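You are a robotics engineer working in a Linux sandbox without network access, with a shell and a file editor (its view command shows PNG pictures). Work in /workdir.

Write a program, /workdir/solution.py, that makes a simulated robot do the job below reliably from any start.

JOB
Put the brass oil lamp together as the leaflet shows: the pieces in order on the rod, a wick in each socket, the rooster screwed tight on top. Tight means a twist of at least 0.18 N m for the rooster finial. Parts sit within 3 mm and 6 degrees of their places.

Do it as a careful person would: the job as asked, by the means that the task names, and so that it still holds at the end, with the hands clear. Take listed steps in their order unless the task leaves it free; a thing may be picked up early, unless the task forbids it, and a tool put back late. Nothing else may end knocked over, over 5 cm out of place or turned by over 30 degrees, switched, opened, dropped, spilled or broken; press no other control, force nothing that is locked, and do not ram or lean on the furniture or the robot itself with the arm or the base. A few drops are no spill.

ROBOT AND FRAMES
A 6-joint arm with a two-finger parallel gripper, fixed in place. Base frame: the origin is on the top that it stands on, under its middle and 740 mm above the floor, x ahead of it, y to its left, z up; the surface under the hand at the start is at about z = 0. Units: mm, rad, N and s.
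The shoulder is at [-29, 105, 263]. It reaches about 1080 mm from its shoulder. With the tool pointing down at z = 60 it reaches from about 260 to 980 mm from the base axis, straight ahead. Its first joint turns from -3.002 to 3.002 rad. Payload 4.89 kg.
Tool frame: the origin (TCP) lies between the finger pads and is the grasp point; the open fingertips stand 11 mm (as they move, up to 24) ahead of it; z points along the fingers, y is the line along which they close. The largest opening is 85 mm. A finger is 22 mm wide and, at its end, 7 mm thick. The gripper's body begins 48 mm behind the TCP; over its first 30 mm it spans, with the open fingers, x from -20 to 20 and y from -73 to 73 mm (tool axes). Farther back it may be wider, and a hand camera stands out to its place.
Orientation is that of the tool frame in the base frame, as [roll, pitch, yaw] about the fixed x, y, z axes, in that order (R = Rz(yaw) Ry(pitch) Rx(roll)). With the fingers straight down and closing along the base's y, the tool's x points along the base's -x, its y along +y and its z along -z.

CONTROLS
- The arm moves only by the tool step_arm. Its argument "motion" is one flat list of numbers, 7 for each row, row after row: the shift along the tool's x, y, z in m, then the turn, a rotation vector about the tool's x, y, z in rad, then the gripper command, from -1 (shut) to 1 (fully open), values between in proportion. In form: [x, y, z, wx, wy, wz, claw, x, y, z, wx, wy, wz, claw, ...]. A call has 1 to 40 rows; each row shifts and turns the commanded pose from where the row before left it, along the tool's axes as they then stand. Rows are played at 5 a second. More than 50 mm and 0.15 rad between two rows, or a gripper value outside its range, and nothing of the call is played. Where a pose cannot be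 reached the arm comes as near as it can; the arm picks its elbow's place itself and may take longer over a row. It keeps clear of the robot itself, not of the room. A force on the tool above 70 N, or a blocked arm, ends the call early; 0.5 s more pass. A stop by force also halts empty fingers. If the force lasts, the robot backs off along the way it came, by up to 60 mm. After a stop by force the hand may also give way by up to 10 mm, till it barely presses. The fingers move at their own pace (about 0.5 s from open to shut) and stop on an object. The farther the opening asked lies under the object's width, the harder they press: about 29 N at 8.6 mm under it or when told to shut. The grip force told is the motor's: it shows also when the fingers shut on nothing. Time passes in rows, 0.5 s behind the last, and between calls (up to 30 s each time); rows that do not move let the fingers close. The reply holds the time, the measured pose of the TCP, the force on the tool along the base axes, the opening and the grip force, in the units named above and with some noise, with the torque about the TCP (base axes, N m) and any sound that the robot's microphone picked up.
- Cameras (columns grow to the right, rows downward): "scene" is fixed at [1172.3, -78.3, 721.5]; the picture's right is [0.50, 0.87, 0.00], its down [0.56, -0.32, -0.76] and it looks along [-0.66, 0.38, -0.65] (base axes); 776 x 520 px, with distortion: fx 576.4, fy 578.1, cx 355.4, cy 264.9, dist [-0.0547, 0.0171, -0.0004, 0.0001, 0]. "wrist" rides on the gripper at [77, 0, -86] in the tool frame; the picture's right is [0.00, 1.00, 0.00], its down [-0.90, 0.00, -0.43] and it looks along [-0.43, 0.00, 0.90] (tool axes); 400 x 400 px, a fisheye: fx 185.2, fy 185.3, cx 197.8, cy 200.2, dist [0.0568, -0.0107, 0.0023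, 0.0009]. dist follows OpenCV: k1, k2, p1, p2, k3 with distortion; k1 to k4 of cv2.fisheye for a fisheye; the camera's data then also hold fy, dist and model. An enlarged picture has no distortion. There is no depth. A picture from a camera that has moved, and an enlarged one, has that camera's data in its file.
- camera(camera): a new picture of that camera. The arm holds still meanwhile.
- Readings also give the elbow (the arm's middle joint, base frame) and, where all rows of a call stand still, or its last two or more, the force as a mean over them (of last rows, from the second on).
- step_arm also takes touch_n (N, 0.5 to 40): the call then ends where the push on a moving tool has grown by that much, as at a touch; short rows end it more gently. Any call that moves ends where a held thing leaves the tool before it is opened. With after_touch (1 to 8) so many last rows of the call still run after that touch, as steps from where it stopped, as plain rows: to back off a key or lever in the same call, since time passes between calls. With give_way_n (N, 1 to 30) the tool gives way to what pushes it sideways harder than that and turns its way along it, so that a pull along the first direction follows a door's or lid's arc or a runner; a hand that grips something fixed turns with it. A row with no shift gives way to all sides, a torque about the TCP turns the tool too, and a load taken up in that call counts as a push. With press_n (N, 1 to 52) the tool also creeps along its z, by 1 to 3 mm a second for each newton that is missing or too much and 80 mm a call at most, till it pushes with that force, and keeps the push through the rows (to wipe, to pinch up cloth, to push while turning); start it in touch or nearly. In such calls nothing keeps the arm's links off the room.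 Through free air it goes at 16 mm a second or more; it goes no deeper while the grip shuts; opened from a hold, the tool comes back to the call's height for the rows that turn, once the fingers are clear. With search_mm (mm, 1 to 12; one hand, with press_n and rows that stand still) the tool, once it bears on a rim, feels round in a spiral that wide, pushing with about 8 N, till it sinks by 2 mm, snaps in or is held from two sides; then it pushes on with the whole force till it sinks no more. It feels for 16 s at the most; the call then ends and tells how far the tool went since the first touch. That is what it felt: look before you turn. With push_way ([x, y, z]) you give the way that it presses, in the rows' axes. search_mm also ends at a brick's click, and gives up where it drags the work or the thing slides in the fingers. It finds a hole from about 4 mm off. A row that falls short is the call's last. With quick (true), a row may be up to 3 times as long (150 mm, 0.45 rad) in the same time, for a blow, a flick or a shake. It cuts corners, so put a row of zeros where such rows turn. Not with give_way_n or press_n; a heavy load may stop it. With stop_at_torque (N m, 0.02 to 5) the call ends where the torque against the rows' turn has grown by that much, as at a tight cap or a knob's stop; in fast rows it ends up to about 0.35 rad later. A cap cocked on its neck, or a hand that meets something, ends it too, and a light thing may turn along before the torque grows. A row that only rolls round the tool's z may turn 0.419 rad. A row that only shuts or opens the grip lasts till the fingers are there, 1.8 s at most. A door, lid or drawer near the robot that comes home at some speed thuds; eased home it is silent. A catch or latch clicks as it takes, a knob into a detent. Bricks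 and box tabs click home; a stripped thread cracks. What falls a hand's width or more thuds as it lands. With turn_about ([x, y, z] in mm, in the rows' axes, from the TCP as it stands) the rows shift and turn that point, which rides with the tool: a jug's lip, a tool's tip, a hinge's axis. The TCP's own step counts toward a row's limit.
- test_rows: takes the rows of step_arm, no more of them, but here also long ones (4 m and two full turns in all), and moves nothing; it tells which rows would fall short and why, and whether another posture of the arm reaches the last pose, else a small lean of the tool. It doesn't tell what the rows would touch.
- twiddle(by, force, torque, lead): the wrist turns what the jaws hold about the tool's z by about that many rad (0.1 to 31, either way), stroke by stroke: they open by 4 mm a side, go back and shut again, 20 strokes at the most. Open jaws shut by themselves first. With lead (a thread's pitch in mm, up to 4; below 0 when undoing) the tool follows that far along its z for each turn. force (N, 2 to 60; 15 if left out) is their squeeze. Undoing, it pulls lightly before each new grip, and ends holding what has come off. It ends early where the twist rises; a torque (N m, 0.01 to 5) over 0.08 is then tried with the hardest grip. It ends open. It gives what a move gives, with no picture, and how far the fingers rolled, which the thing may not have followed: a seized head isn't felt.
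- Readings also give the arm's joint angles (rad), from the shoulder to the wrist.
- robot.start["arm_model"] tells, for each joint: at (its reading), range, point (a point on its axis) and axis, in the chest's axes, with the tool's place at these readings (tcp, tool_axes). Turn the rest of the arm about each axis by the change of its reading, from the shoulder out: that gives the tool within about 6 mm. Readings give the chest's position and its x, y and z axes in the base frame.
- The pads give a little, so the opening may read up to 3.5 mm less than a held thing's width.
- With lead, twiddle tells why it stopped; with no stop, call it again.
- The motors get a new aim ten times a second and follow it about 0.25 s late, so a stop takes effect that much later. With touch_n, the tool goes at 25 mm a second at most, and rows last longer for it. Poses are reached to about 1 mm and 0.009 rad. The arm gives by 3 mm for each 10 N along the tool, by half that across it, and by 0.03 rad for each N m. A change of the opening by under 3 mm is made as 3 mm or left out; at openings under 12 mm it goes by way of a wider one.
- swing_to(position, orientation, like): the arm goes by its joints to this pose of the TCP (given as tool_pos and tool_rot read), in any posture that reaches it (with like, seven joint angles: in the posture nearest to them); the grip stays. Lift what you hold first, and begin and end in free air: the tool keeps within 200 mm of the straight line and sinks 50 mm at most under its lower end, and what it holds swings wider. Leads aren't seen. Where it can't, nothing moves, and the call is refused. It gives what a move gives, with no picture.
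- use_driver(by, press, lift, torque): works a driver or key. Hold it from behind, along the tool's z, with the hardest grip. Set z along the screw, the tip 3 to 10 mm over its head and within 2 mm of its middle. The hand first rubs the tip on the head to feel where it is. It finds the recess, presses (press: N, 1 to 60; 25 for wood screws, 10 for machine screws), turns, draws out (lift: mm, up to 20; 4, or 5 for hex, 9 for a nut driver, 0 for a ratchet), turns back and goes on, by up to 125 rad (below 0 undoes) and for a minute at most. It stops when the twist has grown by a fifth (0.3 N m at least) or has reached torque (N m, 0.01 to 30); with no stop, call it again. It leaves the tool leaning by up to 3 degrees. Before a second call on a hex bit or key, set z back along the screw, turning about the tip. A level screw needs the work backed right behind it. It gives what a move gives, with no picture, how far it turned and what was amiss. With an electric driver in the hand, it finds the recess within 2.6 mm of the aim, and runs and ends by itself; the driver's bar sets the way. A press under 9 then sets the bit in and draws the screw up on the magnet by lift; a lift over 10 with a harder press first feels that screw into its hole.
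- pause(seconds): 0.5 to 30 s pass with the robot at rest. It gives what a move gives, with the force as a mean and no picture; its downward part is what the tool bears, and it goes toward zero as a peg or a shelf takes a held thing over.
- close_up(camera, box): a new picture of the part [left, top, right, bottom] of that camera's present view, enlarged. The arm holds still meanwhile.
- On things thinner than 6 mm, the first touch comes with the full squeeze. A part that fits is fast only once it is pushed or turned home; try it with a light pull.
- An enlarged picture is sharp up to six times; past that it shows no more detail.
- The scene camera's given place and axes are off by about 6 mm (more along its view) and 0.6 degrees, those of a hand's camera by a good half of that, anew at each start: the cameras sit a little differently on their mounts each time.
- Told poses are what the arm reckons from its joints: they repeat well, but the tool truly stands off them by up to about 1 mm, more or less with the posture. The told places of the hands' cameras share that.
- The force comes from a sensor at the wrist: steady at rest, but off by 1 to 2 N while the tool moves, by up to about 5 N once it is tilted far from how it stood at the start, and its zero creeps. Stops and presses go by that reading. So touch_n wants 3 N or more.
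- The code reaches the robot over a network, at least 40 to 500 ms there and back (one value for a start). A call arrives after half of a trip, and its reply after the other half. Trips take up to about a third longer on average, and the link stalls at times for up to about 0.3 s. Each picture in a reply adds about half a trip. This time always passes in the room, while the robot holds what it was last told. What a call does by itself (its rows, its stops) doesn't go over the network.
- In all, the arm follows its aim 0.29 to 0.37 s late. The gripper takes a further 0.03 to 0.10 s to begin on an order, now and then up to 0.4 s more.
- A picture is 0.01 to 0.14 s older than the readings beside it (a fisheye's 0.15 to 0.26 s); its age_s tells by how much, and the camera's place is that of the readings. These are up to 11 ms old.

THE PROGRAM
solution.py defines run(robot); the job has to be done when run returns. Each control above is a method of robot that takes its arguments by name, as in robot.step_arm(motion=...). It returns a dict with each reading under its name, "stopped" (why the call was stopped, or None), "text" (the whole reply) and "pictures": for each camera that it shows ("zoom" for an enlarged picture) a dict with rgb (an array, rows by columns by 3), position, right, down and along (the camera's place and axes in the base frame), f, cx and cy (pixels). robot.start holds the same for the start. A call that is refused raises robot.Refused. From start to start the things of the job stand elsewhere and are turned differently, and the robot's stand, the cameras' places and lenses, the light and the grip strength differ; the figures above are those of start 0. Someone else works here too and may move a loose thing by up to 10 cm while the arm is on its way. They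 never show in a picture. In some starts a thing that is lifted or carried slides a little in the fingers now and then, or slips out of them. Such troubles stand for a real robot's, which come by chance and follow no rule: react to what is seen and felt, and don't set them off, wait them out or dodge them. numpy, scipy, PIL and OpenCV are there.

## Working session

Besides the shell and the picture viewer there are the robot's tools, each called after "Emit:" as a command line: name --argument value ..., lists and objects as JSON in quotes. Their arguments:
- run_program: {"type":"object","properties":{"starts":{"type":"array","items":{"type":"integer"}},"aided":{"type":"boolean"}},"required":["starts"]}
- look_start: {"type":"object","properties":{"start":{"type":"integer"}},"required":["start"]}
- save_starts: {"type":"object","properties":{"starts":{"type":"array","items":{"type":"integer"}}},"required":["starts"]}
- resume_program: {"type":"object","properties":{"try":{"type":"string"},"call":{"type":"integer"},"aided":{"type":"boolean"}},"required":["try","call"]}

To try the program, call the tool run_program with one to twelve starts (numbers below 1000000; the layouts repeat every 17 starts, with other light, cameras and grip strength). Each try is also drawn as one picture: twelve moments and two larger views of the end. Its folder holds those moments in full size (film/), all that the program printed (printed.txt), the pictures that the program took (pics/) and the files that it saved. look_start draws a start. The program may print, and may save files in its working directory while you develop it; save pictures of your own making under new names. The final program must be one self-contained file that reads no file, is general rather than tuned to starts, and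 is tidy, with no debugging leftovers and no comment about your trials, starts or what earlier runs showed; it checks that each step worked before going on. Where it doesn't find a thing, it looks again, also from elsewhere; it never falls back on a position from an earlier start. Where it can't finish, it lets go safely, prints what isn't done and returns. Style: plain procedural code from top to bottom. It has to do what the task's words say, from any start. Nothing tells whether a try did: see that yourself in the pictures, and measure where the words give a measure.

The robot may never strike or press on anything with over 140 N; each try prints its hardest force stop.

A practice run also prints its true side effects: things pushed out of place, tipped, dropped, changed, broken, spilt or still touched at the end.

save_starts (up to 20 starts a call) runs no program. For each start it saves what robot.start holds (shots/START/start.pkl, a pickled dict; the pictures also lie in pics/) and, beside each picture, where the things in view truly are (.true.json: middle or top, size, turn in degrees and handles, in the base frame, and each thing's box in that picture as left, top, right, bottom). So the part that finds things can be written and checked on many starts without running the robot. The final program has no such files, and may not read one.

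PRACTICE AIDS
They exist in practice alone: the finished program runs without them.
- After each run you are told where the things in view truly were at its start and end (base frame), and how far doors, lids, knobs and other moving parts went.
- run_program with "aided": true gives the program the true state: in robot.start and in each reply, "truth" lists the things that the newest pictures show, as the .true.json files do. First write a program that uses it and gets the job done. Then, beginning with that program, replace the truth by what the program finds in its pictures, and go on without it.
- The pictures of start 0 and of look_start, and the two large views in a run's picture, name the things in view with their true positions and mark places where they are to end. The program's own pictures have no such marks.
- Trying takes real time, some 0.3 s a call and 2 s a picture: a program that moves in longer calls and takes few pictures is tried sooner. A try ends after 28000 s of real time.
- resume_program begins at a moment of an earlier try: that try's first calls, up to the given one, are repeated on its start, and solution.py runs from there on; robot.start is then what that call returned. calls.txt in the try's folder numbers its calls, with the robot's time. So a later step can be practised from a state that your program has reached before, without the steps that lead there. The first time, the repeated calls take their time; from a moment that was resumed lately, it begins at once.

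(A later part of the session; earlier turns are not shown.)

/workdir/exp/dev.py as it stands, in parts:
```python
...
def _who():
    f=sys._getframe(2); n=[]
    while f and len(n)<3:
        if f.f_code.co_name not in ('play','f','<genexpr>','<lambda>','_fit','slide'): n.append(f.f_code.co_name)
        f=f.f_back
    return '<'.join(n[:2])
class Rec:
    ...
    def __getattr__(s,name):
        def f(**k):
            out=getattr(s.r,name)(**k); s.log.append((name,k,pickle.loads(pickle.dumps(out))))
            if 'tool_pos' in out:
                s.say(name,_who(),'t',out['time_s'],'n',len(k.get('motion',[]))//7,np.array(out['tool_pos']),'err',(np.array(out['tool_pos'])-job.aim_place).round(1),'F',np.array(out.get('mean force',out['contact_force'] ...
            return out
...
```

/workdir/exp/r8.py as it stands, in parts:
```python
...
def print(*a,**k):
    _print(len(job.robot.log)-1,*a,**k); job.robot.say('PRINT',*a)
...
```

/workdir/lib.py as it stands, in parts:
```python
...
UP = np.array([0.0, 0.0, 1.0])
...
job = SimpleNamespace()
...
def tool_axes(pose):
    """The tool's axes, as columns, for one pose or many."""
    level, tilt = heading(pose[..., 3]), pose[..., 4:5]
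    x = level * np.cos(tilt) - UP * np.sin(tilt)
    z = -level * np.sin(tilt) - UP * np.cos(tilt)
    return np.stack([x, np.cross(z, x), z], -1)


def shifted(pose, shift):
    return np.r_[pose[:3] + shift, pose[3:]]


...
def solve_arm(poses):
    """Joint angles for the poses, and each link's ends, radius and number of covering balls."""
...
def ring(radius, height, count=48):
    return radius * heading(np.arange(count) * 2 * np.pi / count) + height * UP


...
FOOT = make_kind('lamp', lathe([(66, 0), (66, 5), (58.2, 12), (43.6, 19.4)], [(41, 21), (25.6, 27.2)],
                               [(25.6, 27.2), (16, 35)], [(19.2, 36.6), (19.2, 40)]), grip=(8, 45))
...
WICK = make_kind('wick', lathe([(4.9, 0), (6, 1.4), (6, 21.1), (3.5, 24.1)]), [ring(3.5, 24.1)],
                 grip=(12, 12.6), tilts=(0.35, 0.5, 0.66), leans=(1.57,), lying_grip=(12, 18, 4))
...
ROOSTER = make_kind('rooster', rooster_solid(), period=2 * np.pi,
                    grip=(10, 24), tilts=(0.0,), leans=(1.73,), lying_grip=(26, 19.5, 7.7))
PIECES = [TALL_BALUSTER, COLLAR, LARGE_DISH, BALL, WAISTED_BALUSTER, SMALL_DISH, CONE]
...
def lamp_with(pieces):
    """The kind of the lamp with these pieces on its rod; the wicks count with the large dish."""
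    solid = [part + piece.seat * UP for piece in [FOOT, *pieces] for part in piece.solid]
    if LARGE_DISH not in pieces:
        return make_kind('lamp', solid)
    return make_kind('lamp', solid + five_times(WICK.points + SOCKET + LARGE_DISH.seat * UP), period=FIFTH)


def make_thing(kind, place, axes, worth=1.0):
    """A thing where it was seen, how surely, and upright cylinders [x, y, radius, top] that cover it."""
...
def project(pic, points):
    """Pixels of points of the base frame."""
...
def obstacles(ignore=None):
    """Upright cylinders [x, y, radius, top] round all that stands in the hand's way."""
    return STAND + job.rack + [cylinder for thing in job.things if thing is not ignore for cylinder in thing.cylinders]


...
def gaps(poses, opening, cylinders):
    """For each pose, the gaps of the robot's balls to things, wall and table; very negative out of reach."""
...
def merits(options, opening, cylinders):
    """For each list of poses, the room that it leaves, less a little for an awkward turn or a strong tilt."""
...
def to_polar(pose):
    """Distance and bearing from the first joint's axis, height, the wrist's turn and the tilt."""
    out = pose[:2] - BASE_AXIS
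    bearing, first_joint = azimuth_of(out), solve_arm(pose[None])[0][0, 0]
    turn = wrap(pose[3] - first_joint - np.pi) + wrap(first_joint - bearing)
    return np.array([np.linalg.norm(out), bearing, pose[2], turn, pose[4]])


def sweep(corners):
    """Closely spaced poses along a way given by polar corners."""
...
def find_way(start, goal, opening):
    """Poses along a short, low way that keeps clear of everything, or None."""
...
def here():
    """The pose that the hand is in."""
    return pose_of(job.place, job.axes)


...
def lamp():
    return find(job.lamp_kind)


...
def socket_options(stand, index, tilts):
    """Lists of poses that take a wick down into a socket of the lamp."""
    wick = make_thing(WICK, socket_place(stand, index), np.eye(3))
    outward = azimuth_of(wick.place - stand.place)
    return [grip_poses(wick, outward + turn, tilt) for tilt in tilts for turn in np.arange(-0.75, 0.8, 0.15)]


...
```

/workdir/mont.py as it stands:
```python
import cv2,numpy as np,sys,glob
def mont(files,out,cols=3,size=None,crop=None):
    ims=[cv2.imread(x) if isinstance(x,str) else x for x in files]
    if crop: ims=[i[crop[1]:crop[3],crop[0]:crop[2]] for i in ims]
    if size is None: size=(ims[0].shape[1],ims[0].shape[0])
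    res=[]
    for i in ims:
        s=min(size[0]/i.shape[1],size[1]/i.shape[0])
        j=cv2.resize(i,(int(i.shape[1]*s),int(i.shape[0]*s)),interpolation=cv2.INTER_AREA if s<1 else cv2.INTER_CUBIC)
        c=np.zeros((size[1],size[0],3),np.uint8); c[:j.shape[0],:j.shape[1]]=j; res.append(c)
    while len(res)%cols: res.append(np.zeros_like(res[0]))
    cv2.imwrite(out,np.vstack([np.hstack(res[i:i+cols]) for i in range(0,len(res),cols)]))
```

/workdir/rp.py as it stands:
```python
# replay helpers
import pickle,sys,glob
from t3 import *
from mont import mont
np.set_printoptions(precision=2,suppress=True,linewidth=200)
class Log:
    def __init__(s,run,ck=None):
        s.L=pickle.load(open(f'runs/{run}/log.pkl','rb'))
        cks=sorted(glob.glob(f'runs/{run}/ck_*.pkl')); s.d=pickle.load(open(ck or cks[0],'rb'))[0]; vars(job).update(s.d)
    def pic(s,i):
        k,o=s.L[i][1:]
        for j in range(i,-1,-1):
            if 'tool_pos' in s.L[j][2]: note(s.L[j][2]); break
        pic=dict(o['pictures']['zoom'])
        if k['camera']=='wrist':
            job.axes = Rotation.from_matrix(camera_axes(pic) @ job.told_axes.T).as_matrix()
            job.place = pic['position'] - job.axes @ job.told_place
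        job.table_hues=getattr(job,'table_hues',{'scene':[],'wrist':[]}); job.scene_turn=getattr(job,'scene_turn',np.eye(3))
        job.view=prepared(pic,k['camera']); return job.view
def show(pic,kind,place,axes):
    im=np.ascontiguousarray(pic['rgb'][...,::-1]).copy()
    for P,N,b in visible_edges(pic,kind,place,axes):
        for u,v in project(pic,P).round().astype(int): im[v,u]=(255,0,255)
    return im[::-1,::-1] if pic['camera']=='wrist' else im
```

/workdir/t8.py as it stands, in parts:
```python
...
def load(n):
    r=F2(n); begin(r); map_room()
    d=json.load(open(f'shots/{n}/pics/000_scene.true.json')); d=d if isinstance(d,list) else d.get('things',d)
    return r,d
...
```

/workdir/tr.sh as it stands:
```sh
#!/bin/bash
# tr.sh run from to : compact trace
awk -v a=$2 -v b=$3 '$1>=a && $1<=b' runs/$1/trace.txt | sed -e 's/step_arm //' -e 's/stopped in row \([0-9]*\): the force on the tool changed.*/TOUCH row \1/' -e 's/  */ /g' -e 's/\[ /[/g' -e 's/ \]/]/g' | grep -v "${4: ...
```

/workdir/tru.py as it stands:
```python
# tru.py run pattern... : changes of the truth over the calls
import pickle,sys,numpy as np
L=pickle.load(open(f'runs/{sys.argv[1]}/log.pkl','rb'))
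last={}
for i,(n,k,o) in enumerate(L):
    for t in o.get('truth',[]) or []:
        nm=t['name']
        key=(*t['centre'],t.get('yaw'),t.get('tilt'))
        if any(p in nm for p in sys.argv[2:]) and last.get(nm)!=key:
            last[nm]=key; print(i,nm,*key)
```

```bash
cd /workdir && python3 sumr.py 032; for r in 1005 1008 1031; do echo == $r; grep -E " travel<" runs/032_start$r/trace.txt | sed -E 's/^([0-9]+) step_arm (send<)?travel<([a-z_]+).*err \[([^]]*)\].*/\1:\4/' | tr -s ' ' | awk '{printf "%s | ", $0} END {print ""}' | cut -c1-900; done; sed -i "s/not in ('play',/not in ('send','move_by','play',/" exp/dev.py; ./tr.sh 032_start1031 340 392 "tip_share" 200 | awk '!/fit/ || /fit check_held/ && ++c[$1]<=2 || /fit check_place/ && ++d[$1]<=1'
```

```text
032_start1002 571 bad [] spout 1.0 [] maxF 10 leant 0 thud 0
032_start1005 467 bad [] spout 1.0 [] maxF 10 leant 0 thud 0
032_start1008 470 bad [] spout 0.0 [] maxF 11 leant 0 thud 0
032_start1009 484 bad [] spout -1.0 [] maxF 10 leant 0 thud 0
032_start1012 612 bad [] spout 1.0 [] maxF 10 leant 0 thud 0
032_start1018 503 bad [] spout -1.0 [('foot', 2.0)] maxF 10 leant 0 thud 0
032_start1021 491 bad [] spout -1.0 [('foot', 2.0)] maxF 9 leant 0 thud 0
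032_start1030 555 bad [] spout 0.0 [('foot', 37.0)] maxF 8 leant 0 thud 0
032_start1031 1021 bad [] spout 1.0 [('foot', 94.0)] maxF 11 leant 0 thud 2
032_start1033 498 bad [] spout 0.0 [('foot', 3.0)] maxF 10 leant 0 thud 0
== 1005

== 1008

== 1031

340 send<move_by t 653.3 n 5 [845.6 304.1 53.] err [0.9 -2.4 23.] F [0.5 1.6 -1.] T [-0.23 0.04 -0.13] w 23.2 
341 fit check_held<grasp small dish [853.61 307.04 22.7] d [0.08 0.13 0.27] turn [0. 0. 0.] share 0.56
341 fit check_held<grasp small dish [854.53 307.48 22.39] d [1. 0.57 -0.04] turn [0.5 -0.1 -5.2] share 0.73
342 send<travel t 659.1 n 22 [333.1 265.7 312.] err [-511.6 -40.8 260.] F [-1.4 1.2 -1.2] T [-0.16 -0.11 0.] w 23.2 
343 fit check_held<thread_on small dish [326.62 273.13 281.62] d [0.03 -0.07 -0.16] turn [0. 0. 0.] share 0.72
343 fit check_held<thread_on small dish [326.74 273.04 281.63] d [0.15 -0.16 -0.15] turn [-0.2 -0.1 0.1] share 0.71
344 send<locate_rod t 661.5 n 5 [357.8 286.3 282.1] err [24.8 20.4 -30.1] F [-1. 1.4 -0.9] T [-0.21 -0.2 -0.06] w 23.2 
346 send<locate_rod t 664.0 n 7 [308.8 245.7 282.5] err [-48.8 -40.7 0.2] F [-0.8 1. -1.2] T [-0.18 -0.06 0.01] w 23.2 
348 fit check_held<thread_on small dish [302.33 253.34 251.92] d [0. 0.01 0.01] turn [0. 0. 0.] share 0.7
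348 fit check_held<thread_on small dish [302.5 253.2 251.95] d [0.18 -0.14 0.03] turn [-0.2 -0.1 0.2] share 0.7
349 send<settle t 667.3 n 3 [333.4 265.7 289.6] err [25. 20.2 7.3] F [-1.4 1.2 -1.2] T [-0.18 -0.17 -0.03] w 23.2 
350 send<settle t 668.9 n 3 [333.4 264.6 280.4] err [0.1 -0.8 -8.9] F [-0.9 1.2 -1.] T [-0.21 -0.13 0.01] w 23.2 
351 send<settle t 670.3 n 3 [333.1 266. 276.1] err [0.1 0.9 -4.1] F [-0.8 1.4 -1.] T [-0.24 -0.16 0.03] w 23.2 
352 send<settle t 671.8 n 3 [333. 265. 272.8] err [0.2 -0.8 -2.7] F [-1. 1.3 -0.8] T [-0.21 -0.18 -0.01] w 23.2 
353 send<thread_on t 674.2 n 8 [333.4 265.9 259.] err [0.6 0.7 -13.8] F [-0.8 1.2 -0.9] T [-0.16 -0.09 0.02] w 23.2 
354 send<lower t 677.0 n 10 [333.6 265.4 223.3] err [0.6 -0.2 -36.] F [-0.8 0.8 -1.] T [-0.19 -0.07 0.05] w 23.2 
355 send<lower t 679.1 n 8 [334. 265.3 217.4] err [1. -0.3 -5.9] F [-1.1 1.3 1.7] T [-0.23 -0.15 0.01] w 23.2 TOUCH row 7
356 grip<let_go t 680.5 n 2 [334. 265.3 217.4] err [1. -0.3 0.] F [-1. 1.3 1.1] T [-0.25 -0.16 0.] w 35.6 
357 send<move_by t 682.6 n 6 [350.5 244.6 253.7] err [17.5 -21. 36.3] F [-1.3 1.3 0.4] T [-0.23 -0.17 -0.03] w 35.6 
358 fit check_place<seen_on_rod small dish [327.42 272.86 187.1] d [0.44 0.2 1.1] turn [0. 0. -0.1] share 0.69
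358 share seen_on_rod<set_on_stack brass 1.0
359 fit check_place<locate_dish large dish [325.92 274.14 101.13] d [-1.06 1.48 0.13] turn [0. 0. 0.4] share 0.62
359 CHECKPOINT mount cone bead
360 send<travel t 689.1 n 23 [567.8 300.3 145.4] err [217.5 56. -107.7] F [-0.4 0.4 0.7] T [-0.11 -0.08 0.01] w 52.8 
361 rec wrist cone bead [568.5 302.7 9.3] 0.89
362 send<travel t 691.1 n 3 [569.7 300.5 145.5] err [3.2 -1.5 0.8] F [-0.6 0.3 0.6] T [-0.09 -0.1 0.01] w 52.8 
363 send<grasp t 695.7 n 5 [569.9 300.6 60.3] err [1.4 -2.1 -84.4] F [-0.5 0.1 0.6] T [-0.04 -0.02 0.] w 52.8 
364 send<settle t 697.7 n 3 [570.1 300.5 42.1] err [1.6 -2.2 -17.6] F [-0.6 0.5 0.7] T [-0.09 -0.11 0.02] w 52.8 
365 send<settle t 699.4 n 3 [568.5 302.7 31.7] err [0. 0. -9.] F [-0.8 0.4 0.6] T [-0.08 -0.1 0.01] w 52.8 
366 send<settle t 700.8 n 3 [568.5 302.7 26.8] err [1.7 -2. -3.7] F [-0.5 0.3 0.5] T [-0.06 -0.08 0.01] w 52.8 
367 send<settle t 702.2 n 3 [568.3 302.6 24.9] err [1.5 -2.1 -1.] F [-0.6 0.4 1.] T [-0.13 -0.07 0.02] w 52.8 
368 fit check_place<grasp cone bead [568.59 302.8 0.48] d [0.12 0.15 0.49] turn [0. 0. 0.] share 0.75
369 grip<grasp t 704.6 n 2 [568.2 302.7 24.9] err [1.4 -2. 1.1] F [-0.6 0.7 0.8] T [-0.14 -0.05 0.02] w 35.2 
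370 send<move_by t 706.4 n 5 [568.2 302.6 46.4] err [1.4 -2.1 22.6] F [-0.8 0.2 -1.1] T [-0.06 -0.08 -0.01] w 35.2 
371 fit check_held<grasp cone bead [568.23 303.12 21.99] d [-0.04 0.14 0.02] turn [0. 0. 0.] share 0.76
371 fit check_held<grasp cone bead [567.89 302.95 22.5] d [-0.38 -0.04 0.54] turn [0.1 -0. 2.4] share 0.85
372 send<travel t 710.7 n 15 [327.6 272.9 305.6] err [-239.2 -31.8 259.8] F [-0.7 0.3 -1.2] T [-0.11 0.03 0.] w 35.2 
373 fit check_held<thread_on cone bead [327.71 273.15 280.93] d [0.01 -0.01 0.] turn [0. 0. 0.] share 0.74
373 fit check_held<thread_on cone bead [327.41 272.85 281.47] d [-0.29 -0.31 0.54] turn [0.2 0.1 -0.2] share 0.8
374 send<locate_rod t 713.0 n 5 [352.1 252.1 275.6] err [24.7 -20.5 -30.1] F [-0.3 0.2 -0.8] T [-0.06 -0.05 -0.01] w 35.2 
376 send<locate_rod t 715.6 n 7 [303.5 293.7 275.8] err [-48.4 41.7 0.1] F [-0.5 0.1 -1.1] T [0.02 -0.01 0.] w 35.2 
378 send<move_by t 717.3 n 3 [303.3 293.3 305.9] err [0.5 0.2 30.2] F [-1. 0.2 -0.7] T [-0.09 -0.03 0.01] w 35.2 
379 send<travel t 722.0 n 19 [364.1 -221.9 400.4] err [61.3 -515. 94.7] F [-0.9 -0.2 -0.9] T [-0.05 -0.05 0.] w 35.2 
381 rec scene lamp [332. 270.2 110.6] 0.37
382 rec scene rooster [465.5 147.3 12.7] 0.35
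383 send<travel t 728.3 n 18 [335.9 269.2 303.7] err [-28.2 491.1 -96.7] F [-0.9 0.5 -1.2] T [0.01 -0.04 0.02] w 35.2 
384 fit check_held<thread_on cone bead [336.05 269.67 278.95] d [0.01 -0.02 -0.] turn [0. 0. 0.] share 0.77
384 fit check_held<thread_on cone bead [335.71 269.44 279.49] d [-0.33 -0.25 0.54] turn [0.2 -0. -2.9] share 0.81
385 send<locate_rod t 730.5 n 5 [353.4 245.9 276.2] err [17.5 -23.3 -27.5] F [-0.3 0.2 -0.9] T [-0.08 -0.05 0.02] w 35.2 
387 send<locate_rod t 733.0 n 7 [312. 295.2 275.8] err [-40.4 49.8 0.] F [-0.4 0.5 -1.1] T [-0.1 0.04 0.01] w 35.2 
389 send<move_by t 734.9 n 3 [312.1 295. 306.1] err [0.8 0.5 30.3] F [-0.9 0.1 -0.6] T [-0.1 -0.09 -0.02] w 35.2 
390 send<travel t 739.5 n 19 [364.8 -221.1 401.8] err [53.5 -515.6 96.] F [-0.8 0.1 -1.2] T [-0.12 -0.07 0.01] w 35.2 
392 rec scene lamp [332.2 270.3 110.6] 0.37
```

```bash
cd /workdir && python3 - <<'E'
from rp import *
import glob
run='032_start1031'
L=Log(run,f'runs/{run}/ck_0359.pkl')
ims=[]
g=np.array([326.,274,0])
for i in (375,377,386,388,345,347):
    p=L.pic(i); im=np.ascontiguousarray(p['rgb'][...,::-1]).copy()
    for z in (212,222,239):
        for u,v in project(p,g+ring(4,z,24)).round().astype(int):
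            if 0<=u<400 and 0<=v<400: im[v,u]=(255,0,255)
    ims.append(im[::-1,::-1])
mont(ims,'v/a.png',3,size=(500,500))
E
```

```text
(no output)
```

View /workdir/v/a.png

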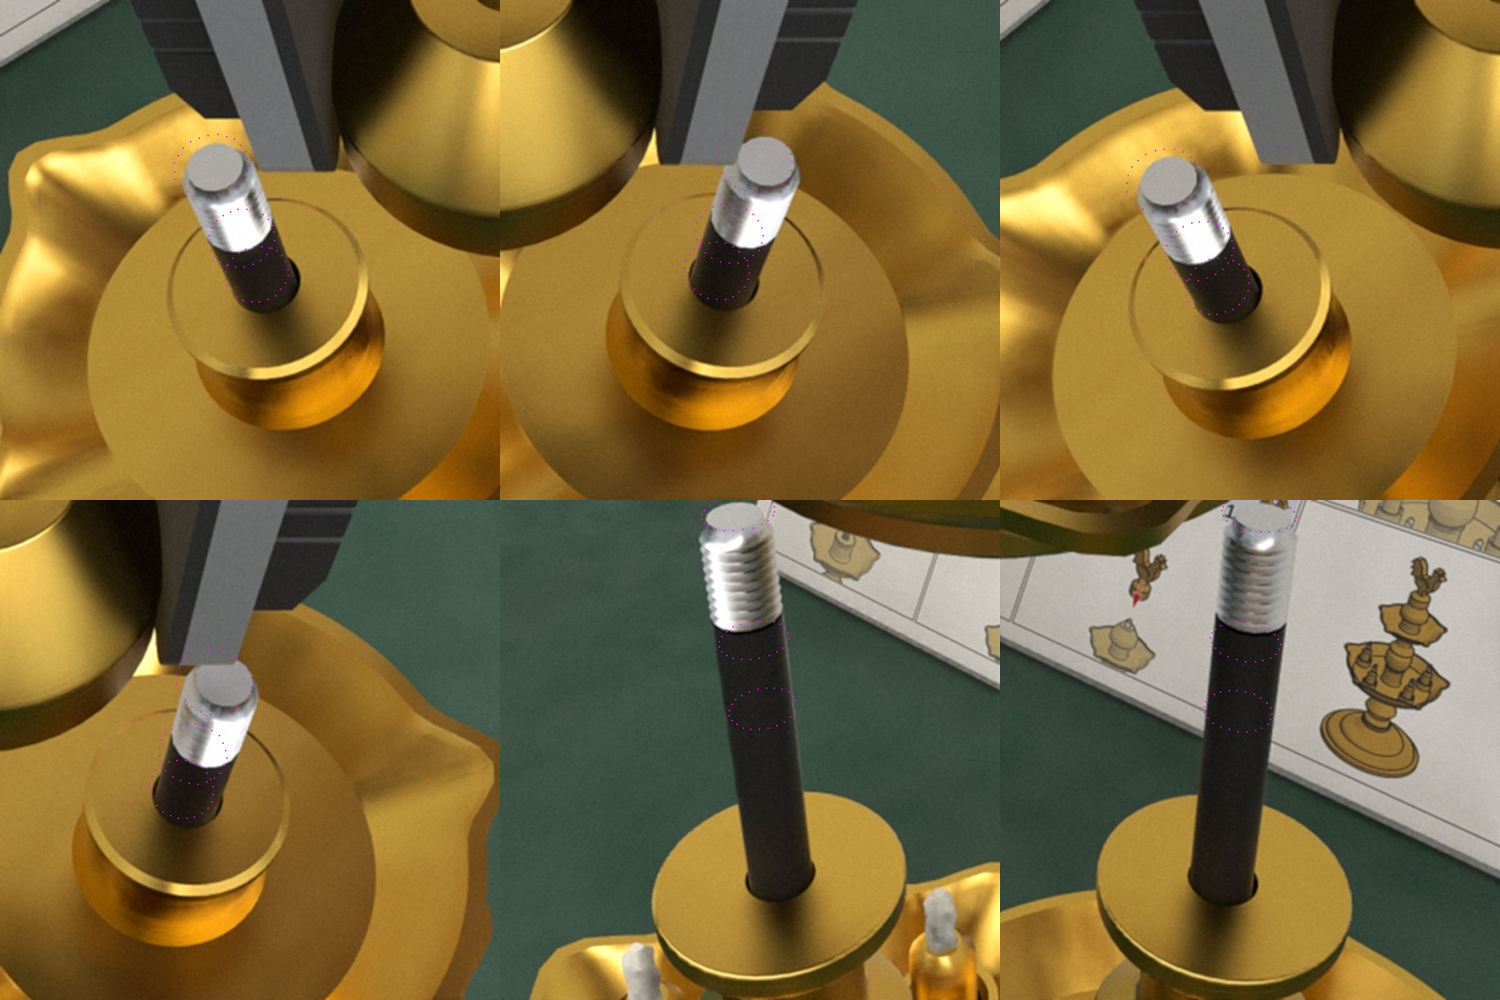

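```bash
cd /workdir && ./tr.sh 032_start1031 990 1021 "tip_share" 200 | awk '!/fit/ || /fit check_held/ && ++c[$1]<=2 || /fit check_place/ && ++d[$1]<=1'; ls runs/032_start1031/ck_* | tail -5; python3 tru.py 032_start1031 cone | awk '$1>480 && $1<500 || $1>825 && $1<860'
```

```text
990 send<fork_rooster t 1924.5 n 4 [325.8 274. 283.1] err [0.2 0.1 0.8] F [0.1 0.6 -0.3] T [-0.09 0.02 0.01] w 14.8 
991 grip<tighten_rooster t 1926.0 n 2 [325.7 273.5 283.2] err [0. -0.2 0.7] F [-0.1 0. -0.1] T [-0.16 0.05 -0.04] w 10.0 
992 send<screw t 1927.8 n 5 [325.8 273.7 283.1] err [0.1 -0. 0.6] F [-2.1 -0.7 10.5] T [-0.14 0.1 0.16] w 10.0 
993 send<screw t 1929.5 n 4 [325.8 273.7 283.1] err [0.2 0. 4.6] F [-2.3 -1. 10.4] T [-0.16 0.14 0.19] w 10.0 
994 send<screw t 1931.1 n 4 [325.8 273.7 283.1] err [0.4 0.1 4.6] F [0.5 2.1 9.9] T [-0.18 0.17 0.18] w 10.0 
995 send<screw t 1932.7 n 4 [325.8 273.7 283.1] err [0.7 0.3 4.6] F [0.7 2. 9.9] T [-0.22 0.16 0.21] w 10.0 
996 send<screw t 1934.4 n 4 [325.9 273.8 283.1] err [0.7 0.2 4.6] F [0.4 1.6 9.5] T [-0.15 0.11 0.23] w 10.0 
997 send<screw t 1936.0 n 4 [325.8 273.8 283.] err [0.6 0. 4.5] F [3.2 -0.3 9.3] T [-0.15 0.17 0.24] w 10.0 
998 send<screw t 1937.7 n 4 [326. 273.9 283.] err [0.8 0. 4.5] F [-1.7 -0.8 9.8] T [-0.19 0.14 0.27] w 10.0 
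999 send<screw t 1939.3 n 4 [326. 273.8 283.] err [0.5 -0. 4.5] F [0.8 1.8 9.3] T [-0.21 0.16 0.29] w 10.0 
1000 send<screw t 1941.0 n 4 [326. 273.9 283.] err [0.7 0.2 4.5] F [0.8 2. 9.9] T [-0.19 0.13 0.33] w 10.0 
1001 grip<release_rooster t 1943.4 n 2 [326. 273.9 282.8] err [0.6 0. 4.3] F [0.4 0.7 0.1] T [-0.16 0.05 0.] w 72.0 
1002 send<move_by t 1945.0 n 4 [325.3 273.7 348.9] err [-0.1 -0.2 70.4] F [-0.6 0.6 -0.1] T [-0.16 0. -0.01] w 72.0 
1002 CHECKPOINT keep_wick 0
1003 send<travel t 1949.3 n 17 [380.5 316.5 217.9] err [55.1 42.6 -130.6] F [0.4 -0.2 -1.4] T [0. 0.04 -0.01] w 85.2 
1004 fit check_place<locate_dish large dish [324.67 273.3 101.25] d [-1.01 -0.41 0.25] turn [0. 0. 0.5] share 0.63
1005 CHECKPOINT keep_wick 1
1006 send<travel t 1953.8 n 14 [300.1 339.2 217.7] err [-80.9 22.4 0.3] F [0.6 -0.4 -0.8] T [-0.02 0.1 -0.04] w 85.2 
1007 fit check_place<locate_dish large dish [325.47 272.97 101.13] d [0.8 -0.33 0.13] turn [0. 0. -0.1] share 0.61
1008 CHECKPOINT keep_wick 2
1009 send<travel t 1957.5 n 9 [258.1 286.4 217.8] err [-42.1 -52.6 0.4] F [0.9 0.8 -0.3] T [-0.2 0.07 -0.04] w 85.2 
1010 fit check_place<locate_dish large dish [326.09 273.74 101.02] d [0.62 0.76 0.02] turn [0. 0. -0.] share 0.65
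1011 CHECKPOINT keep_wick 3
1011 PRINT Trouble: there is no free way for the arm.
1012 send<move_by t 1963.2 n 9 [257.6 286.3 268.3] err [-0.5 0.2 50.9] F [1. 0.8 -0.4] T [-0.16 0.12 -0.05] w 85.2 
1012 PRINT Trouble: there is no free way for the arm.
1013 send<move_by t 1966.1 n 9 [257.7 286.3 268.2] err [-0.4 0.2 -9.2] F [0.7 1. -0.4] T [-0.18 0.09 -0.06] w 85.2 
1013 PRINT Trouble: there is no free way for the arm.
1014 send<move_by t 1968.9 n 9 [257.7 286.3 268.2] err [0. 0. 0.] F [0.7 0.8 -0.4] T [-0.15 0.09 -0.05] w 85.2 
1014 PRINT Trouble: there is no free way for the arm.
1015 send<move_by t 1971.8 n 9 [257.7 286.3 268.2] err [0. 0. 0.] F [0.8 0.8 -0.4] T [-0.18 0.11 -0.06] w 85.2 
1015 PRINT Trouble: there is no free way for the arm.
1016 send<move_by t 1974.7 n 9 [257.7 286.3 268.2] err [0. 0. 0.] F [0.7 0.6 -0.3] T [-0.13 0.1 -0.05] w 85.2 
1016 PRINT Trouble: there is no free way for the arm.
1017 send<move_by t 1977.5 n 9 [257.7 286.3 268.2] err [0. 0. 0.] F [0.8 0.7 -0.3] T [-0.16 0.11 -0.06] w 85.2 
1017 PRINT Trouble: there is no free way for the arm.
1018 send<move_by t 1980.4 n 9 [257.7 286.3 268.2] err [0. 0. 0.] F [0.6 1. -0.4] T [-0.19 0.08 -0.07] w 85.2 
1018 PRINT Trouble: there is no free way for the arm.
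1019 send<move_by t 1983.4 n 9 [257.7 286.3 268.2] err [0. 0. 0.] F [0.6 0.7 -0.1] T [-0.15 0.09 -0.05] w 85.2 
1020 send<travel t 1990.1 n 29 [-156.7 471.2 400.9] err [-414.4 184.9 132.7] F [0.4 0.9 0.1] T [-0.17 0.15 0.01] w 85.2 
1020 PRINT Not done: see to the wick in socket 4; see to the wick in socket 5; take the hand away.
runs/032_start1031/ck_0988.pkl
runs/032_start1031/ck_1002.pkl
runs/032_start1031/ck_1005.pkl
runs/032_start1031/ck_1008.pkl
runs/032_start1031/ck_1011.pkl
481 cone bead 338.0 270.0 290.0 -63.0 0
482 cone bead 357.0 250.0 260.0 -63.0 0
484 cone bead 308.0 292.0 261.0 -63.0 0
486 cone bead 308.0 292.0 290.0 -63.0 0
487 cone bead 362.0 -222.0 387.0 -149.0 0
488 cone bead 362.0 -221.0 387.0 -149.0 0
491 cone bead 444.0 15.0 10.0 -108.0 0
826 cone bead 352.0 245.0 261.0 -72.0 1
828 cone bead 311.0 293.0 262.0 -72.0 1
830 cone bead 311.0 294.0 292.0 -72.0 1
832 cone bead 459.0 351.0 10.0 -65.0 0
850 cone bead 459.0 351.0 10.0 -67.0 0
851 cone bead 458.0 351.0 32.0 -67.0 0
853 cone bead 333.0 270.0 292.0 173.0 1
855 cone bead 360.0 254.0 262.0 174.0 1
857 cone bead 305.0 286.0 262.0 173.0 1
859 cone bead 305.0 286.0 292.0 173.0 1
```

```bash
cd /workdir && python3 - <<'E'
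from rp import *
import pickle
run='032_start1031'
exec(open('exp/dev.py').read().split('def restore')[1].join(['def restore',''])) if False else None
L=Log(run,f'runs/{run}/ck_1011.pkl')
K={k.name:k for k in [*PIECES,WICK,ROOSTER,FOOT]}; K['lamp']=job.lamp_kind=lamp_with(PIECES)
job.things=[make_thing(K[t.kind.name],t.place,t.axes,t.worth) for t in job.things]
print([(t.kind.name,t.place.round(),t.worth) for t in job.things])
opts=socket_options(lamp(),3,WICK.tilts)
opts=[[shifted(p[-1],-80*tool_axes(p[-1])[:,2])] for p in opts]
m=merits(opts,85,obstacles()); print(m.round())
start=here()
for k in np.argsort(-m)[:12]:
    g=opts[k][0]; print(k,g,m[k].round(1),solve_arm(g[None])[0][0], find_way(start,g,85) is not None)
g=opts[m.argmax()][0]
for dz in range(0,220,30):
    p=shifted(g,dz*UP); G=gaps(p[None],85,obstacles())[0]; print(dz,G.min().round(),G.argmin(),len(G),solve_arm(p[None])[0][0])
print(start,solve_arm(start[None])[0][0],to_polar(start),to_polar(g))
E
```

```text
[('rooster', array([326., 274., 229.]), 1.0), ('lamp', array([326., 274.,   0.]), 1.0)]
[  22.   27.   32.   32.   33.   33.   32.   32.   31.   26.   21. -500. -500. -500. -500.   24.   30.   30.   31.   30.   29.   26. -500. -500. -500. -500. -500.   23.   27.   28.   29.   28.   27.]
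5 [303.2  207.27 217.42  -1.9    0.35] 33.0 [-0.02 -0.58  2.64  2.17  1.24 -1.24] False
4 [299.4  208.9  217.42  -2.05   0.35] 32.8 [ 0.01 -0.61  2.67  2.23  1.26 -1.06] False
6 [307.2  206.22 217.42  -1.75   0.35] 32.4 [-0.04 -0.53  2.61  2.13  1.22 -1.42] False
3 [295.89 211.09 217.42  -2.2    0.35] 32.4 [ 0.05 -0.62  2.69  2.29  1.3  -0.86] False
2 [292.74 213.77 217.42  -2.35   0.35] 32.0 [ 0.11 -0.62  2.7   2.36  1.35 -0.64] False
7 [311.31 205.78 217.42  -1.6    0.35] 31.8 [-0.05 -0.48  2.57  2.08  1.22 -1.59] False
8 [315.45 205.96 217.42  -1.45   0.35] 31.0 [-0.04 -0.43  2.53  2.04  1.23 -1.74] False
18 [310.85 191.14 212.46  -1.6    0.5 ] 30.6 [-0.25 -0.55  2.62  1.96  1.08 -1.82] False
17 [304.55 191.81 212.46  -1.75   0.5 ] 30.3 [-0.27 -0.65  2.67  1.98  1.07 -1.67] False
19 [317.18 191.41 212.46  -1.45   0.5 ] 29.8 [-0.22 -0.46  2.57  1.93  1.1  -1.95] False
16 [298.43 193.42 212.46  -1.9    0.5 ] 29.5 [-0.27 -0.75  2.72  2.    1.07 -1.5 ] False
20 [323.39 192.63 212.46  -1.3    0.5 ] 29.0 [-0.19 -0.37  2.51  1.9   1.13 -2.08] False
0 35.0 8 145 [-0.02 -0.58  2.64  2.17  1.24 -1.24]
30 46.0 0 145 [-0.02 -0.63  2.57  2.05  1.24 -1.24]
60 46.0 0 145 [-0.02 -0.67  2.51  1.94  1.24 -1.24]
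90 48.0 0 145 [-0.02 -0.7   2.43  1.85  1.24 -1.24]
120 63.0 0 145 [-0.02 -0.71  2.36  1.76  1.24 -1.24]
150 67.0 59 145 [-0.02 -0.71  2.29  1.68  1.24 -1.24]
180 67.0 59 145 [-0.02 -0.71  2.21  1.61  1.24 -1.24]
210 67.0 59 145 [-0.02 -0.7   2.13  1.54  1.24 -1.24]
[257.69 286.36 218.09   2.67   0.35] [ 0.81 -0.2   2.45  2.35  1.91  1.27] [347.97   0.97 218.09  -1.44   0.35] [319.54   0.71 217.42   0.53   0.35]
```

```bash
cd /workdir && python3 - <<'E'
from rp import *
import pickle
run='032_start1031'
L=Log(run,f'runs/{run}/ck_1011.pkl')
K={k.name:k for k in [*PIECES,WICK,ROOSTER,FOOT]}; K['lamp']=job.lamp_kind=lamp_with(PIECES)
job.things=[make_thing(K[t.kind.name],t.place,t.axes,t.worth) for t in job.things]
start=here()
for dz in range(0,220,20):
    p=shifted(start,dz*UP); G=gaps(p[None],85,obstacles())[0]; print(dz,G.min().round(),G.argmin(),len(G),solve_arm(p[None])[0][0])
for i in (1009,1012,1013,1019): print(L.L[i][2]['text'])
g=np.array([303.2,207.27,217.42,-1.9,0.35])
for h in (290,350,420):
    a,b=to_polar(start),to_polar(g); a2,b2=a.copy(),b.copy(); a2[2]=b2[2]=h
    w=sweep([a,a2,b2,b]); G=gaps(w,85,obstacles()); print(h,G.min(1).round(),G.argmin(1))
E
```

```text
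0 21.0 8 145 [ 0.81 -0.2   2.45  2.35  1.91  1.27]
20 12.0 33 145 [ 0.81 -0.25  2.41  2.27  1.91  1.27]
40 -2.0 33 145 [ 0.81 -0.28  2.38  2.2   1.91  1.27]
60 -15.0 33 145 [ 0.81 -0.31  2.34  2.13  1.91  1.27]
80 -25.0 33 145 [ 0.81 -0.34  2.3   2.06  1.91  1.27]
100 -33.0 33 145 [ 0.81 -0.36  2.26  2.    1.91  1.27]
120 -40.0 33 145 [ 0.81 -0.38  2.22  1.94  1.91  1.27]
140 -45.0 33 145 [ 0.81 -0.39  2.17  1.88  1.91  1.27]
160 -49.0 33 145 [ 0.81 -0.4   2.13  1.83  1.91  1.27]
180 -51.0 33 145 [ 0.81 -0.41  2.08  1.77  1.91  1.27]
200 -52.0 33 145 [ 0.81 -0.41  2.03  1.72  1.91  1.27]
time_s: 1957.5
tool_pos: [258.1, 286.4, 217.8]
tool_rot: [3.138, 0.353, 2.669]
contact_force: [0.5, 1.2, -0.3]
mean force: [0.89, 0.8, -0.33]
wrist_torque: [-0.2, 0.07, -0.04]
gripper_width: 85.2
finger_force: 0.1
joint angles: [0.81, -0.204, 0.0, 2.45, 2.354, 1.906, 1.264]
elbow: [-4.0, -57.1, 679.0]
joints allow a turn about the tool's z of: [1.745, -4.189]
chest position: [0.0, -0.0, 263.0]
chest axes: [[1.0, 0.0, 0.0], [0.0, 1.0, 0.0], [0.0, 0.0, 1.0]]
time_s: 1963.2
tool_pos: [257.6, 286.3, 268.3]
tool_rot: [3.138, 0.353, 2.667]
contact_force: [1.0, 0.8, -0.4]
wrist_torque: [-0.16, 0.12, -0.05]
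gripper_width: 85.2
finger_force: 0.0
joint angles: [0.81, -0.302, 0.0, 2.361, 2.168, 1.906, 1.265]
elbow: [-31.9, -86.9, 669.1]
out of reach, approached as far as the arm can: row 7 (row 7: the arm would meet the robot's body; short by 9.0 mm and 0.0 rad)
joints allow a turn about the tool's z of: [1.745, -4.189]
chest position: [0.0, -0.0, 263.0]
chest axes: [[1.0, 0.0, 0.0], [0.0, 1.0, 0.0], [0.0, 0.0, 1.0]]
time_s: 1966.1
tool_pos: [257.7, 286.3, 268.2]
tool_rot: [3.138, 0.353, 2.667]
contact_force: [0.7, 1.0, -0.4]
wrist_torque: [-0.18, 0.09, -0.06]
gripper_width: 85.2
finger_force: 0.0
joint angles: [0.81, -0.302, 0.0, 2.361, 2.168, 1.906, 1.265]
elbow: [-31.9, -86.9, 669.1]
out of reach, approached as far as the arm can: row 1 (row 1: the arm would meet the robot's body; short by 9.0 mm and 0.0 rad)
joints allow a turn about the tool's z of: [1.745, -4.189]
chest position: [0.0, -0.0, 263.0]
chest axes: [[1.0, 0.0, 0.0], [0.0, 1.0, 0.0], [0.0, 0.0, 1.0]]
time_s: 1983.4
tool_pos: [257.7, 286.3, 268.2]
tool_rot: [3.138, 0.353, 2.667]
contact_force: [0.6, 0.7, -0.1]
wrist_torque: [-0.15, 0.09, -0.05]
gripper_width: 85.2
finger_force: 0.0
joint angles: [0.81, -0.302, 0.0, 2.361, 2.168, 1.906, 1.265]
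elbow: [-31.9, -86.9, 669.1]
out of reach, approached as far as the arm can: row 1 (row 1: the arm would meet the robot's body; short by 9.0 mm and 0.0 rad)
joints allow a turn about the tool's z of: [1.745, -4.189]
chest position: [0.0, -0.0, 263.0]
chest axes: [[1.0, 0.0, 0.0], [0.0, 1.0, 0.0], [0.0, 0.0, 1.0]]
290 [ 21.  14.   0. -11. -21. -27. -32. -37. -41. -45. -47. -48. -47. -45. -41. -35. -29. -21. -14.  -8.  -1.   7.  14.  20.  27.  34.  39.  41.  43.  44.  44.  44.  45.  45.  46.  46.  46.  46.  46.
  41.  35.] [ 8 33 33 33 33 33 33 33 33 33 33 33 33 33 33 33 33 33 34 34 34 34 35 35 35 35  8  8  0  0  0  0  0  0  0  0  0  0  0  0  0]
350 [ 21.  15.   3.  -9. -18. -26. -33. -39. -43. -48. -53. -57. -59. -61. -60. -58. -54. -48. -41. -34. -28. -22. -15.  -7.   1.   7.  13.  20.  28.  34.  40.  45.  50.  55.  60.  64.  67.  67.  67.
  61.  52.  47.  46.  46.  46.  44.  35.] [ 8 33 33 33 33 33 33 33 33 33 33 33 33 33 33 33 33 33 33 33 34 34 34 34 35 35 35 35 35 36 36 36 36 36 36 36 59 59 59  0  0  0  0  0  0  0  0]
420 [ 21.  15.   2.  -9. -19. -27. -34. -39. -44. -47. -50. -52. -53. -57. -61. -64. -66. -65. -63. -59. -54. -48. -40. -34. -29. -22. -15.  -7.   0.   7.  13.  20.  28.  34.  40.  45.  50.  55.  60.
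  64.  67.  67.  67.  67.  67.  67.  67.  62.  53.  47.  46.  46.  46.  44.  35.] [ 8 33 33 33 33 33 33 33 33 33 33 33 33 33 33 33 33 33 33 33 33 33 33 34 34 34 34 34 35 35 35 35 35 36 36 36 36 36 36 36 59 59 59 59 59 59 59  0  0  0  0  0  0  0  0]
```

```bash
cd /workdir && python3 - <<'E'
s=open('exp/dev.py').read()
s=s.replace("(np.array(out['tool_pos'])-job.aim_place).round(1)","(np.array(out['tool_pos'])-(sys._getframe(1).f_locals['place'] if sys._getframe(1).f_code.co_name=='send' else job.aim_place)).round(1)")
open('exp/dev.py','w').write(s)
E
cat > t.sh <<'E'
#!/bin/bash
./tr.sh $1 $2 $3 tip_share ${4:-170} | awk '!/ fit /{print;next} {k=$1; s=$NF; if(!(k in b)||s>b[k]){b[k]=s; if(k in seen) {print "   better:",$0} else {print; seen[k]=1}}}' | sed -e 's/ err \[[^]]*\]/&/' 
E
chmod +x t.sh; ./t.sh 032_start1009 303 316; python3 - <<'E'
import pickle
L=pickle.load(open('/workdir/runs/032_start1009/log.pkl','rb'))
print(L[313][2]['text'])
E
./t.sh 032_start1012 157 160;  ./t.sh 032_start1033 293 296; ./t.sh 032_start1012 364 372; python3 tru.py 032_start1012 waisted "large oil" | head -12
```

```text
303 send<travel t 585.7 n 20 [85.7 884.7 156.5] err [-70.4 365. -60.1] F [1.2 -0.7 0.] T [0.08 0.12 0.14] w 43.6 
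304 rec wrist small dish [86.9 888.7 11.6] 0.9
305 send<travel t 588.0 n 3 [80. 884.7 151.3] err [-5.7 0. -5.2] F [1.4 -0.8 -0.2] T [0.13 0.15 0.18] w 43.6 
306 send<grasp t 592.7 n 5 [79.9 886.2 66.6] err [-0.5 1.2 -84.7] F [1.8 -0.9 -0.] T [0.13 0.21 0.22] w 43.6 
307 send<settle t 594.9 n 3 [80. 886.4 47.4] err [-0.4 1.4 -18.9] F [1.2 -0.5 -0.5] T [0.09 0.08 0.12] w 43.6 
308 send<settle t 596.7 n 3 [79.9 885.2 38.3] err [-0.5 0.2 -9.] F [1.4 -1. -0.4] T [0.09 0.11 0.15] w 43.6 
309 send<settle t 598.2 n 3 [81.1 884.8 33.8] err [0.2 1.7 -4.6] F [1.2 -0.8 -0.9] T [0.15 0.06 0.14] w 43.6 
310 send<settle t 599.9 n 3 [80.1 884.4 31.6] err [-1.3 1.9 -2.2] F [1.1 -0.4 -0.8] T [0.07 0. 0.08] w 43.6 
311 fit check_place<grasp small dish [87.49 888.96 -0.08] d [0.57 0.22 -0.] turn [0. 0. 2.1] share 0.18
311 PRINT Trouble: the small dish is not between the open fingers.
312 send<move_by t 604.4 n 9 [80. 883.4 91.4] err [-1. 1. 60.1] F [1. -0.6 -0.5] T [0.1 0.08 0.13] w 43.6 
313 send<travel t 613.4 n 40 [568.9 76. 388.3] err [487.9 -806.4 297.] F [0.7 -0.6 0.1] T [0.04 0.14 0.] w 43.6 
313 PRINT Trouble: the arm did not get where it was sent (None).
314 send<move_by t 615.0 n 3 [568.9 76.3 388.2] err [0. 0.3 -0.1] F [1.2 -0.2 -0.3] T [-0.06 0.13 0.02] w 43.6 
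315 send<travel t 616.8 n 4 [573.5 82.5 398.7] err [4.6 6.5 10.4] F [0.8 -1. -0.6] T [0.13 0.07 0.] w 43.6 
time_s: 613.4
tool_pos: [568.9, 76.0, 388.3]
tool_rot: [3.123, -0.002, -2.988]
contact_force: [1.0, -0.4, 0.1]
mean force: [0.72, -0.65, 0.08]
wrist_torque: [0.04, 0.14, 0.0]
gripper_width: 43.6
finger_force: 0.1
joint angles: [-0.124, 0.021, 0.0, 1.695, 1.71, 1.552, -0.278]
elbow: [69.9, 5.8, 688.0]
joints allow a turn about the tool's z of: [3.316, -2.793]
chest position: [-0.1, -0.1, 263.1]
chest axes: [[1.0, 0.0, 0.0], [0.0, 1.0, 0.0], [0.0, 0.0, 1.0]]
157 fit check_place<grasp large dish [251.23 280.29 -0.38] d [-0.52 0.64 0.02] turn [0. 0. 1.9] share 0.23
   better: 157 fit check_place<grasp large dish [252.14 279.58 -0.48] d [0.39 -0.06 -0.07] turn [0. 0. -1.8] share 0.27
158 grip<grasp t 291.6 n 2 [256.7 275. 31.8] err [-0.2 0.7 0.6] F [-2.3 2.9 3.1] T [-0.08 -0.09 0.05] w 0.0 
159 grip<grasp t 293.8 n 2 [256.7 275. 31.8] err [-0.2 0.7 0.6] F [-1.2 1.5 -0.3] T [-0.12 -0.11 0.07] w 42.0 
159 PRINT Trouble: the fingers closed to 0 mm on the large dish.
160 send<move_by t 297.5 n 9 [256.9 274.1 91.6] err [0. -0.2 60.4] F [-1.6 1.4 -1.] T [-0.08 -0.11 0.02] w 42.0 
293 send<grasp t 475.2 n 3 [434.2 482. 25.9] err [3.9 2. 0.2] F [0.4 0.8 -1.] T [-0.01 -0.02 -0.01] w 48.9 
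294 grip<grasp t 476.6 n 2 [434.4 482.3 26.3] err [0.7 -1.3 0.9] F [0.5 0.8 -1.1] T [0. 0.01 0.02] w 0.0 
295 grip<grasp t 478.1 n 2 [434.4 482.2 26.2] err [0.7 -1.4 0.8] F [0.5 0.9 -1.] T [-0.01 0.02 0.02] w 48.1 
295 PRINT Trouble: the fingers closed to 0 mm on the waisted baluster.
296 send<move_by t 481.5 n 9 [433.5 482. 85.8] err [-0.2 -1.6 60.4] F [0.3 0.4 -1.2] T [0.07 -0.05 0.01] w 48.1 
364 fit check_place<grasp waisted baluster [700.14 -11.17 -0.47] d [1.57 0.31 -0.42] turn [0. 0. 0.] share 0.8
365 send<grasp t 697.6 n 3 [692.7 -11.3 27.] err [0.7 0.8 -1.3] F [1.3 -1. 2.6] T [0.12 0.36 0.08] w 47.9 
366 grip<grasp t 699.4 n 2 [692.7 -11.3 27.1] err [-0.9 0.4 -1.3] F [1.2 -1.2 2.7] T [0.13 0.39 0.09] w 29.6 
367 send<move_by t 701.4 n 5 [692.7 -11.2 48.5] err [-0.9 0.5 20.1] F [0.7 -0.4 1.8] T [0.08 0.25 0.01] w 29.6 
368 fit check_held<grasp waisted baluster [700.26 -11.93 20.58] d [0.08 -0.55 0.2] turn [0. 0. 0.] share 0.18
   better: 368 fit check_held<grasp waisted baluster [698.8 -12.07 21.09] d [-1.37 -0.69 0.72] turn [1.1 -0.6 0.9] share 0.26
   better: 368 fit check_held<grasp waisted baluster [686.14 -10.57 24.33] d [-14.04 0.82 3.95] turn [-0.1 0.5 -0.] share 0.29
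368 PRINT Trouble: the waisted baluster does not sit in the fingers as it should.
369 send<move_by t 705.9 n 8 [692.1 -11.5 108.7] err [-1.5 0.2 58.3] F [1.1 -0.6 0.5] T [0.07 0.29 0.] w 29.6 
370 send<travel t 708.1 n 6 [671.7 2.3 95.9] err [-21.9 14. -14.5] F [1.5 -1.8 1.3] T [0.27 0.41 0.06] w 29.6 
371 send<put_down t 709.6 n 3 [671.4 2.7 60.9] err [-1.6 0.2 -36.6] F [1.9 -1.5 1.6] T [0.31 0.47 0.06] w 29.6 
372 send<put_down t 711.6 n 5 [671.6 2.5 46.8] err [-1.4 -0. -15.7] F [2.1 -1.4 3.6] T [0.23 0.4 0.02] w 29.6 TOUCH row 4
0 large oil dish 256.0 279.0 14.0 69.0 0
0 waisted baluster 701.0 -11.0 16.0 108.0 0
152 large oil dish 309.0 222.0 14.0 71.0 0
158 large oil dish 312.0 215.0 14.0 77.0 0
183 large oil dish 312.0 214.0 14.0 73.0 0
184 large oil dish 312.0 214.0 35.0 73.0 0
186 large oil dish 526.0 372.0 295.0 149.0 1
188 large oil dish 545.0 347.0 264.0 149.0 0
190 large oil dish 507.0 398.0 264.0 149.0 0
193 large oil dish 525.0 372.0 272.0 149.0 0
194 large oil dish 526.0 372.0 262.0 149.0 0
195 large oil dish 525.0 373.0 258.0 149.0 0
```

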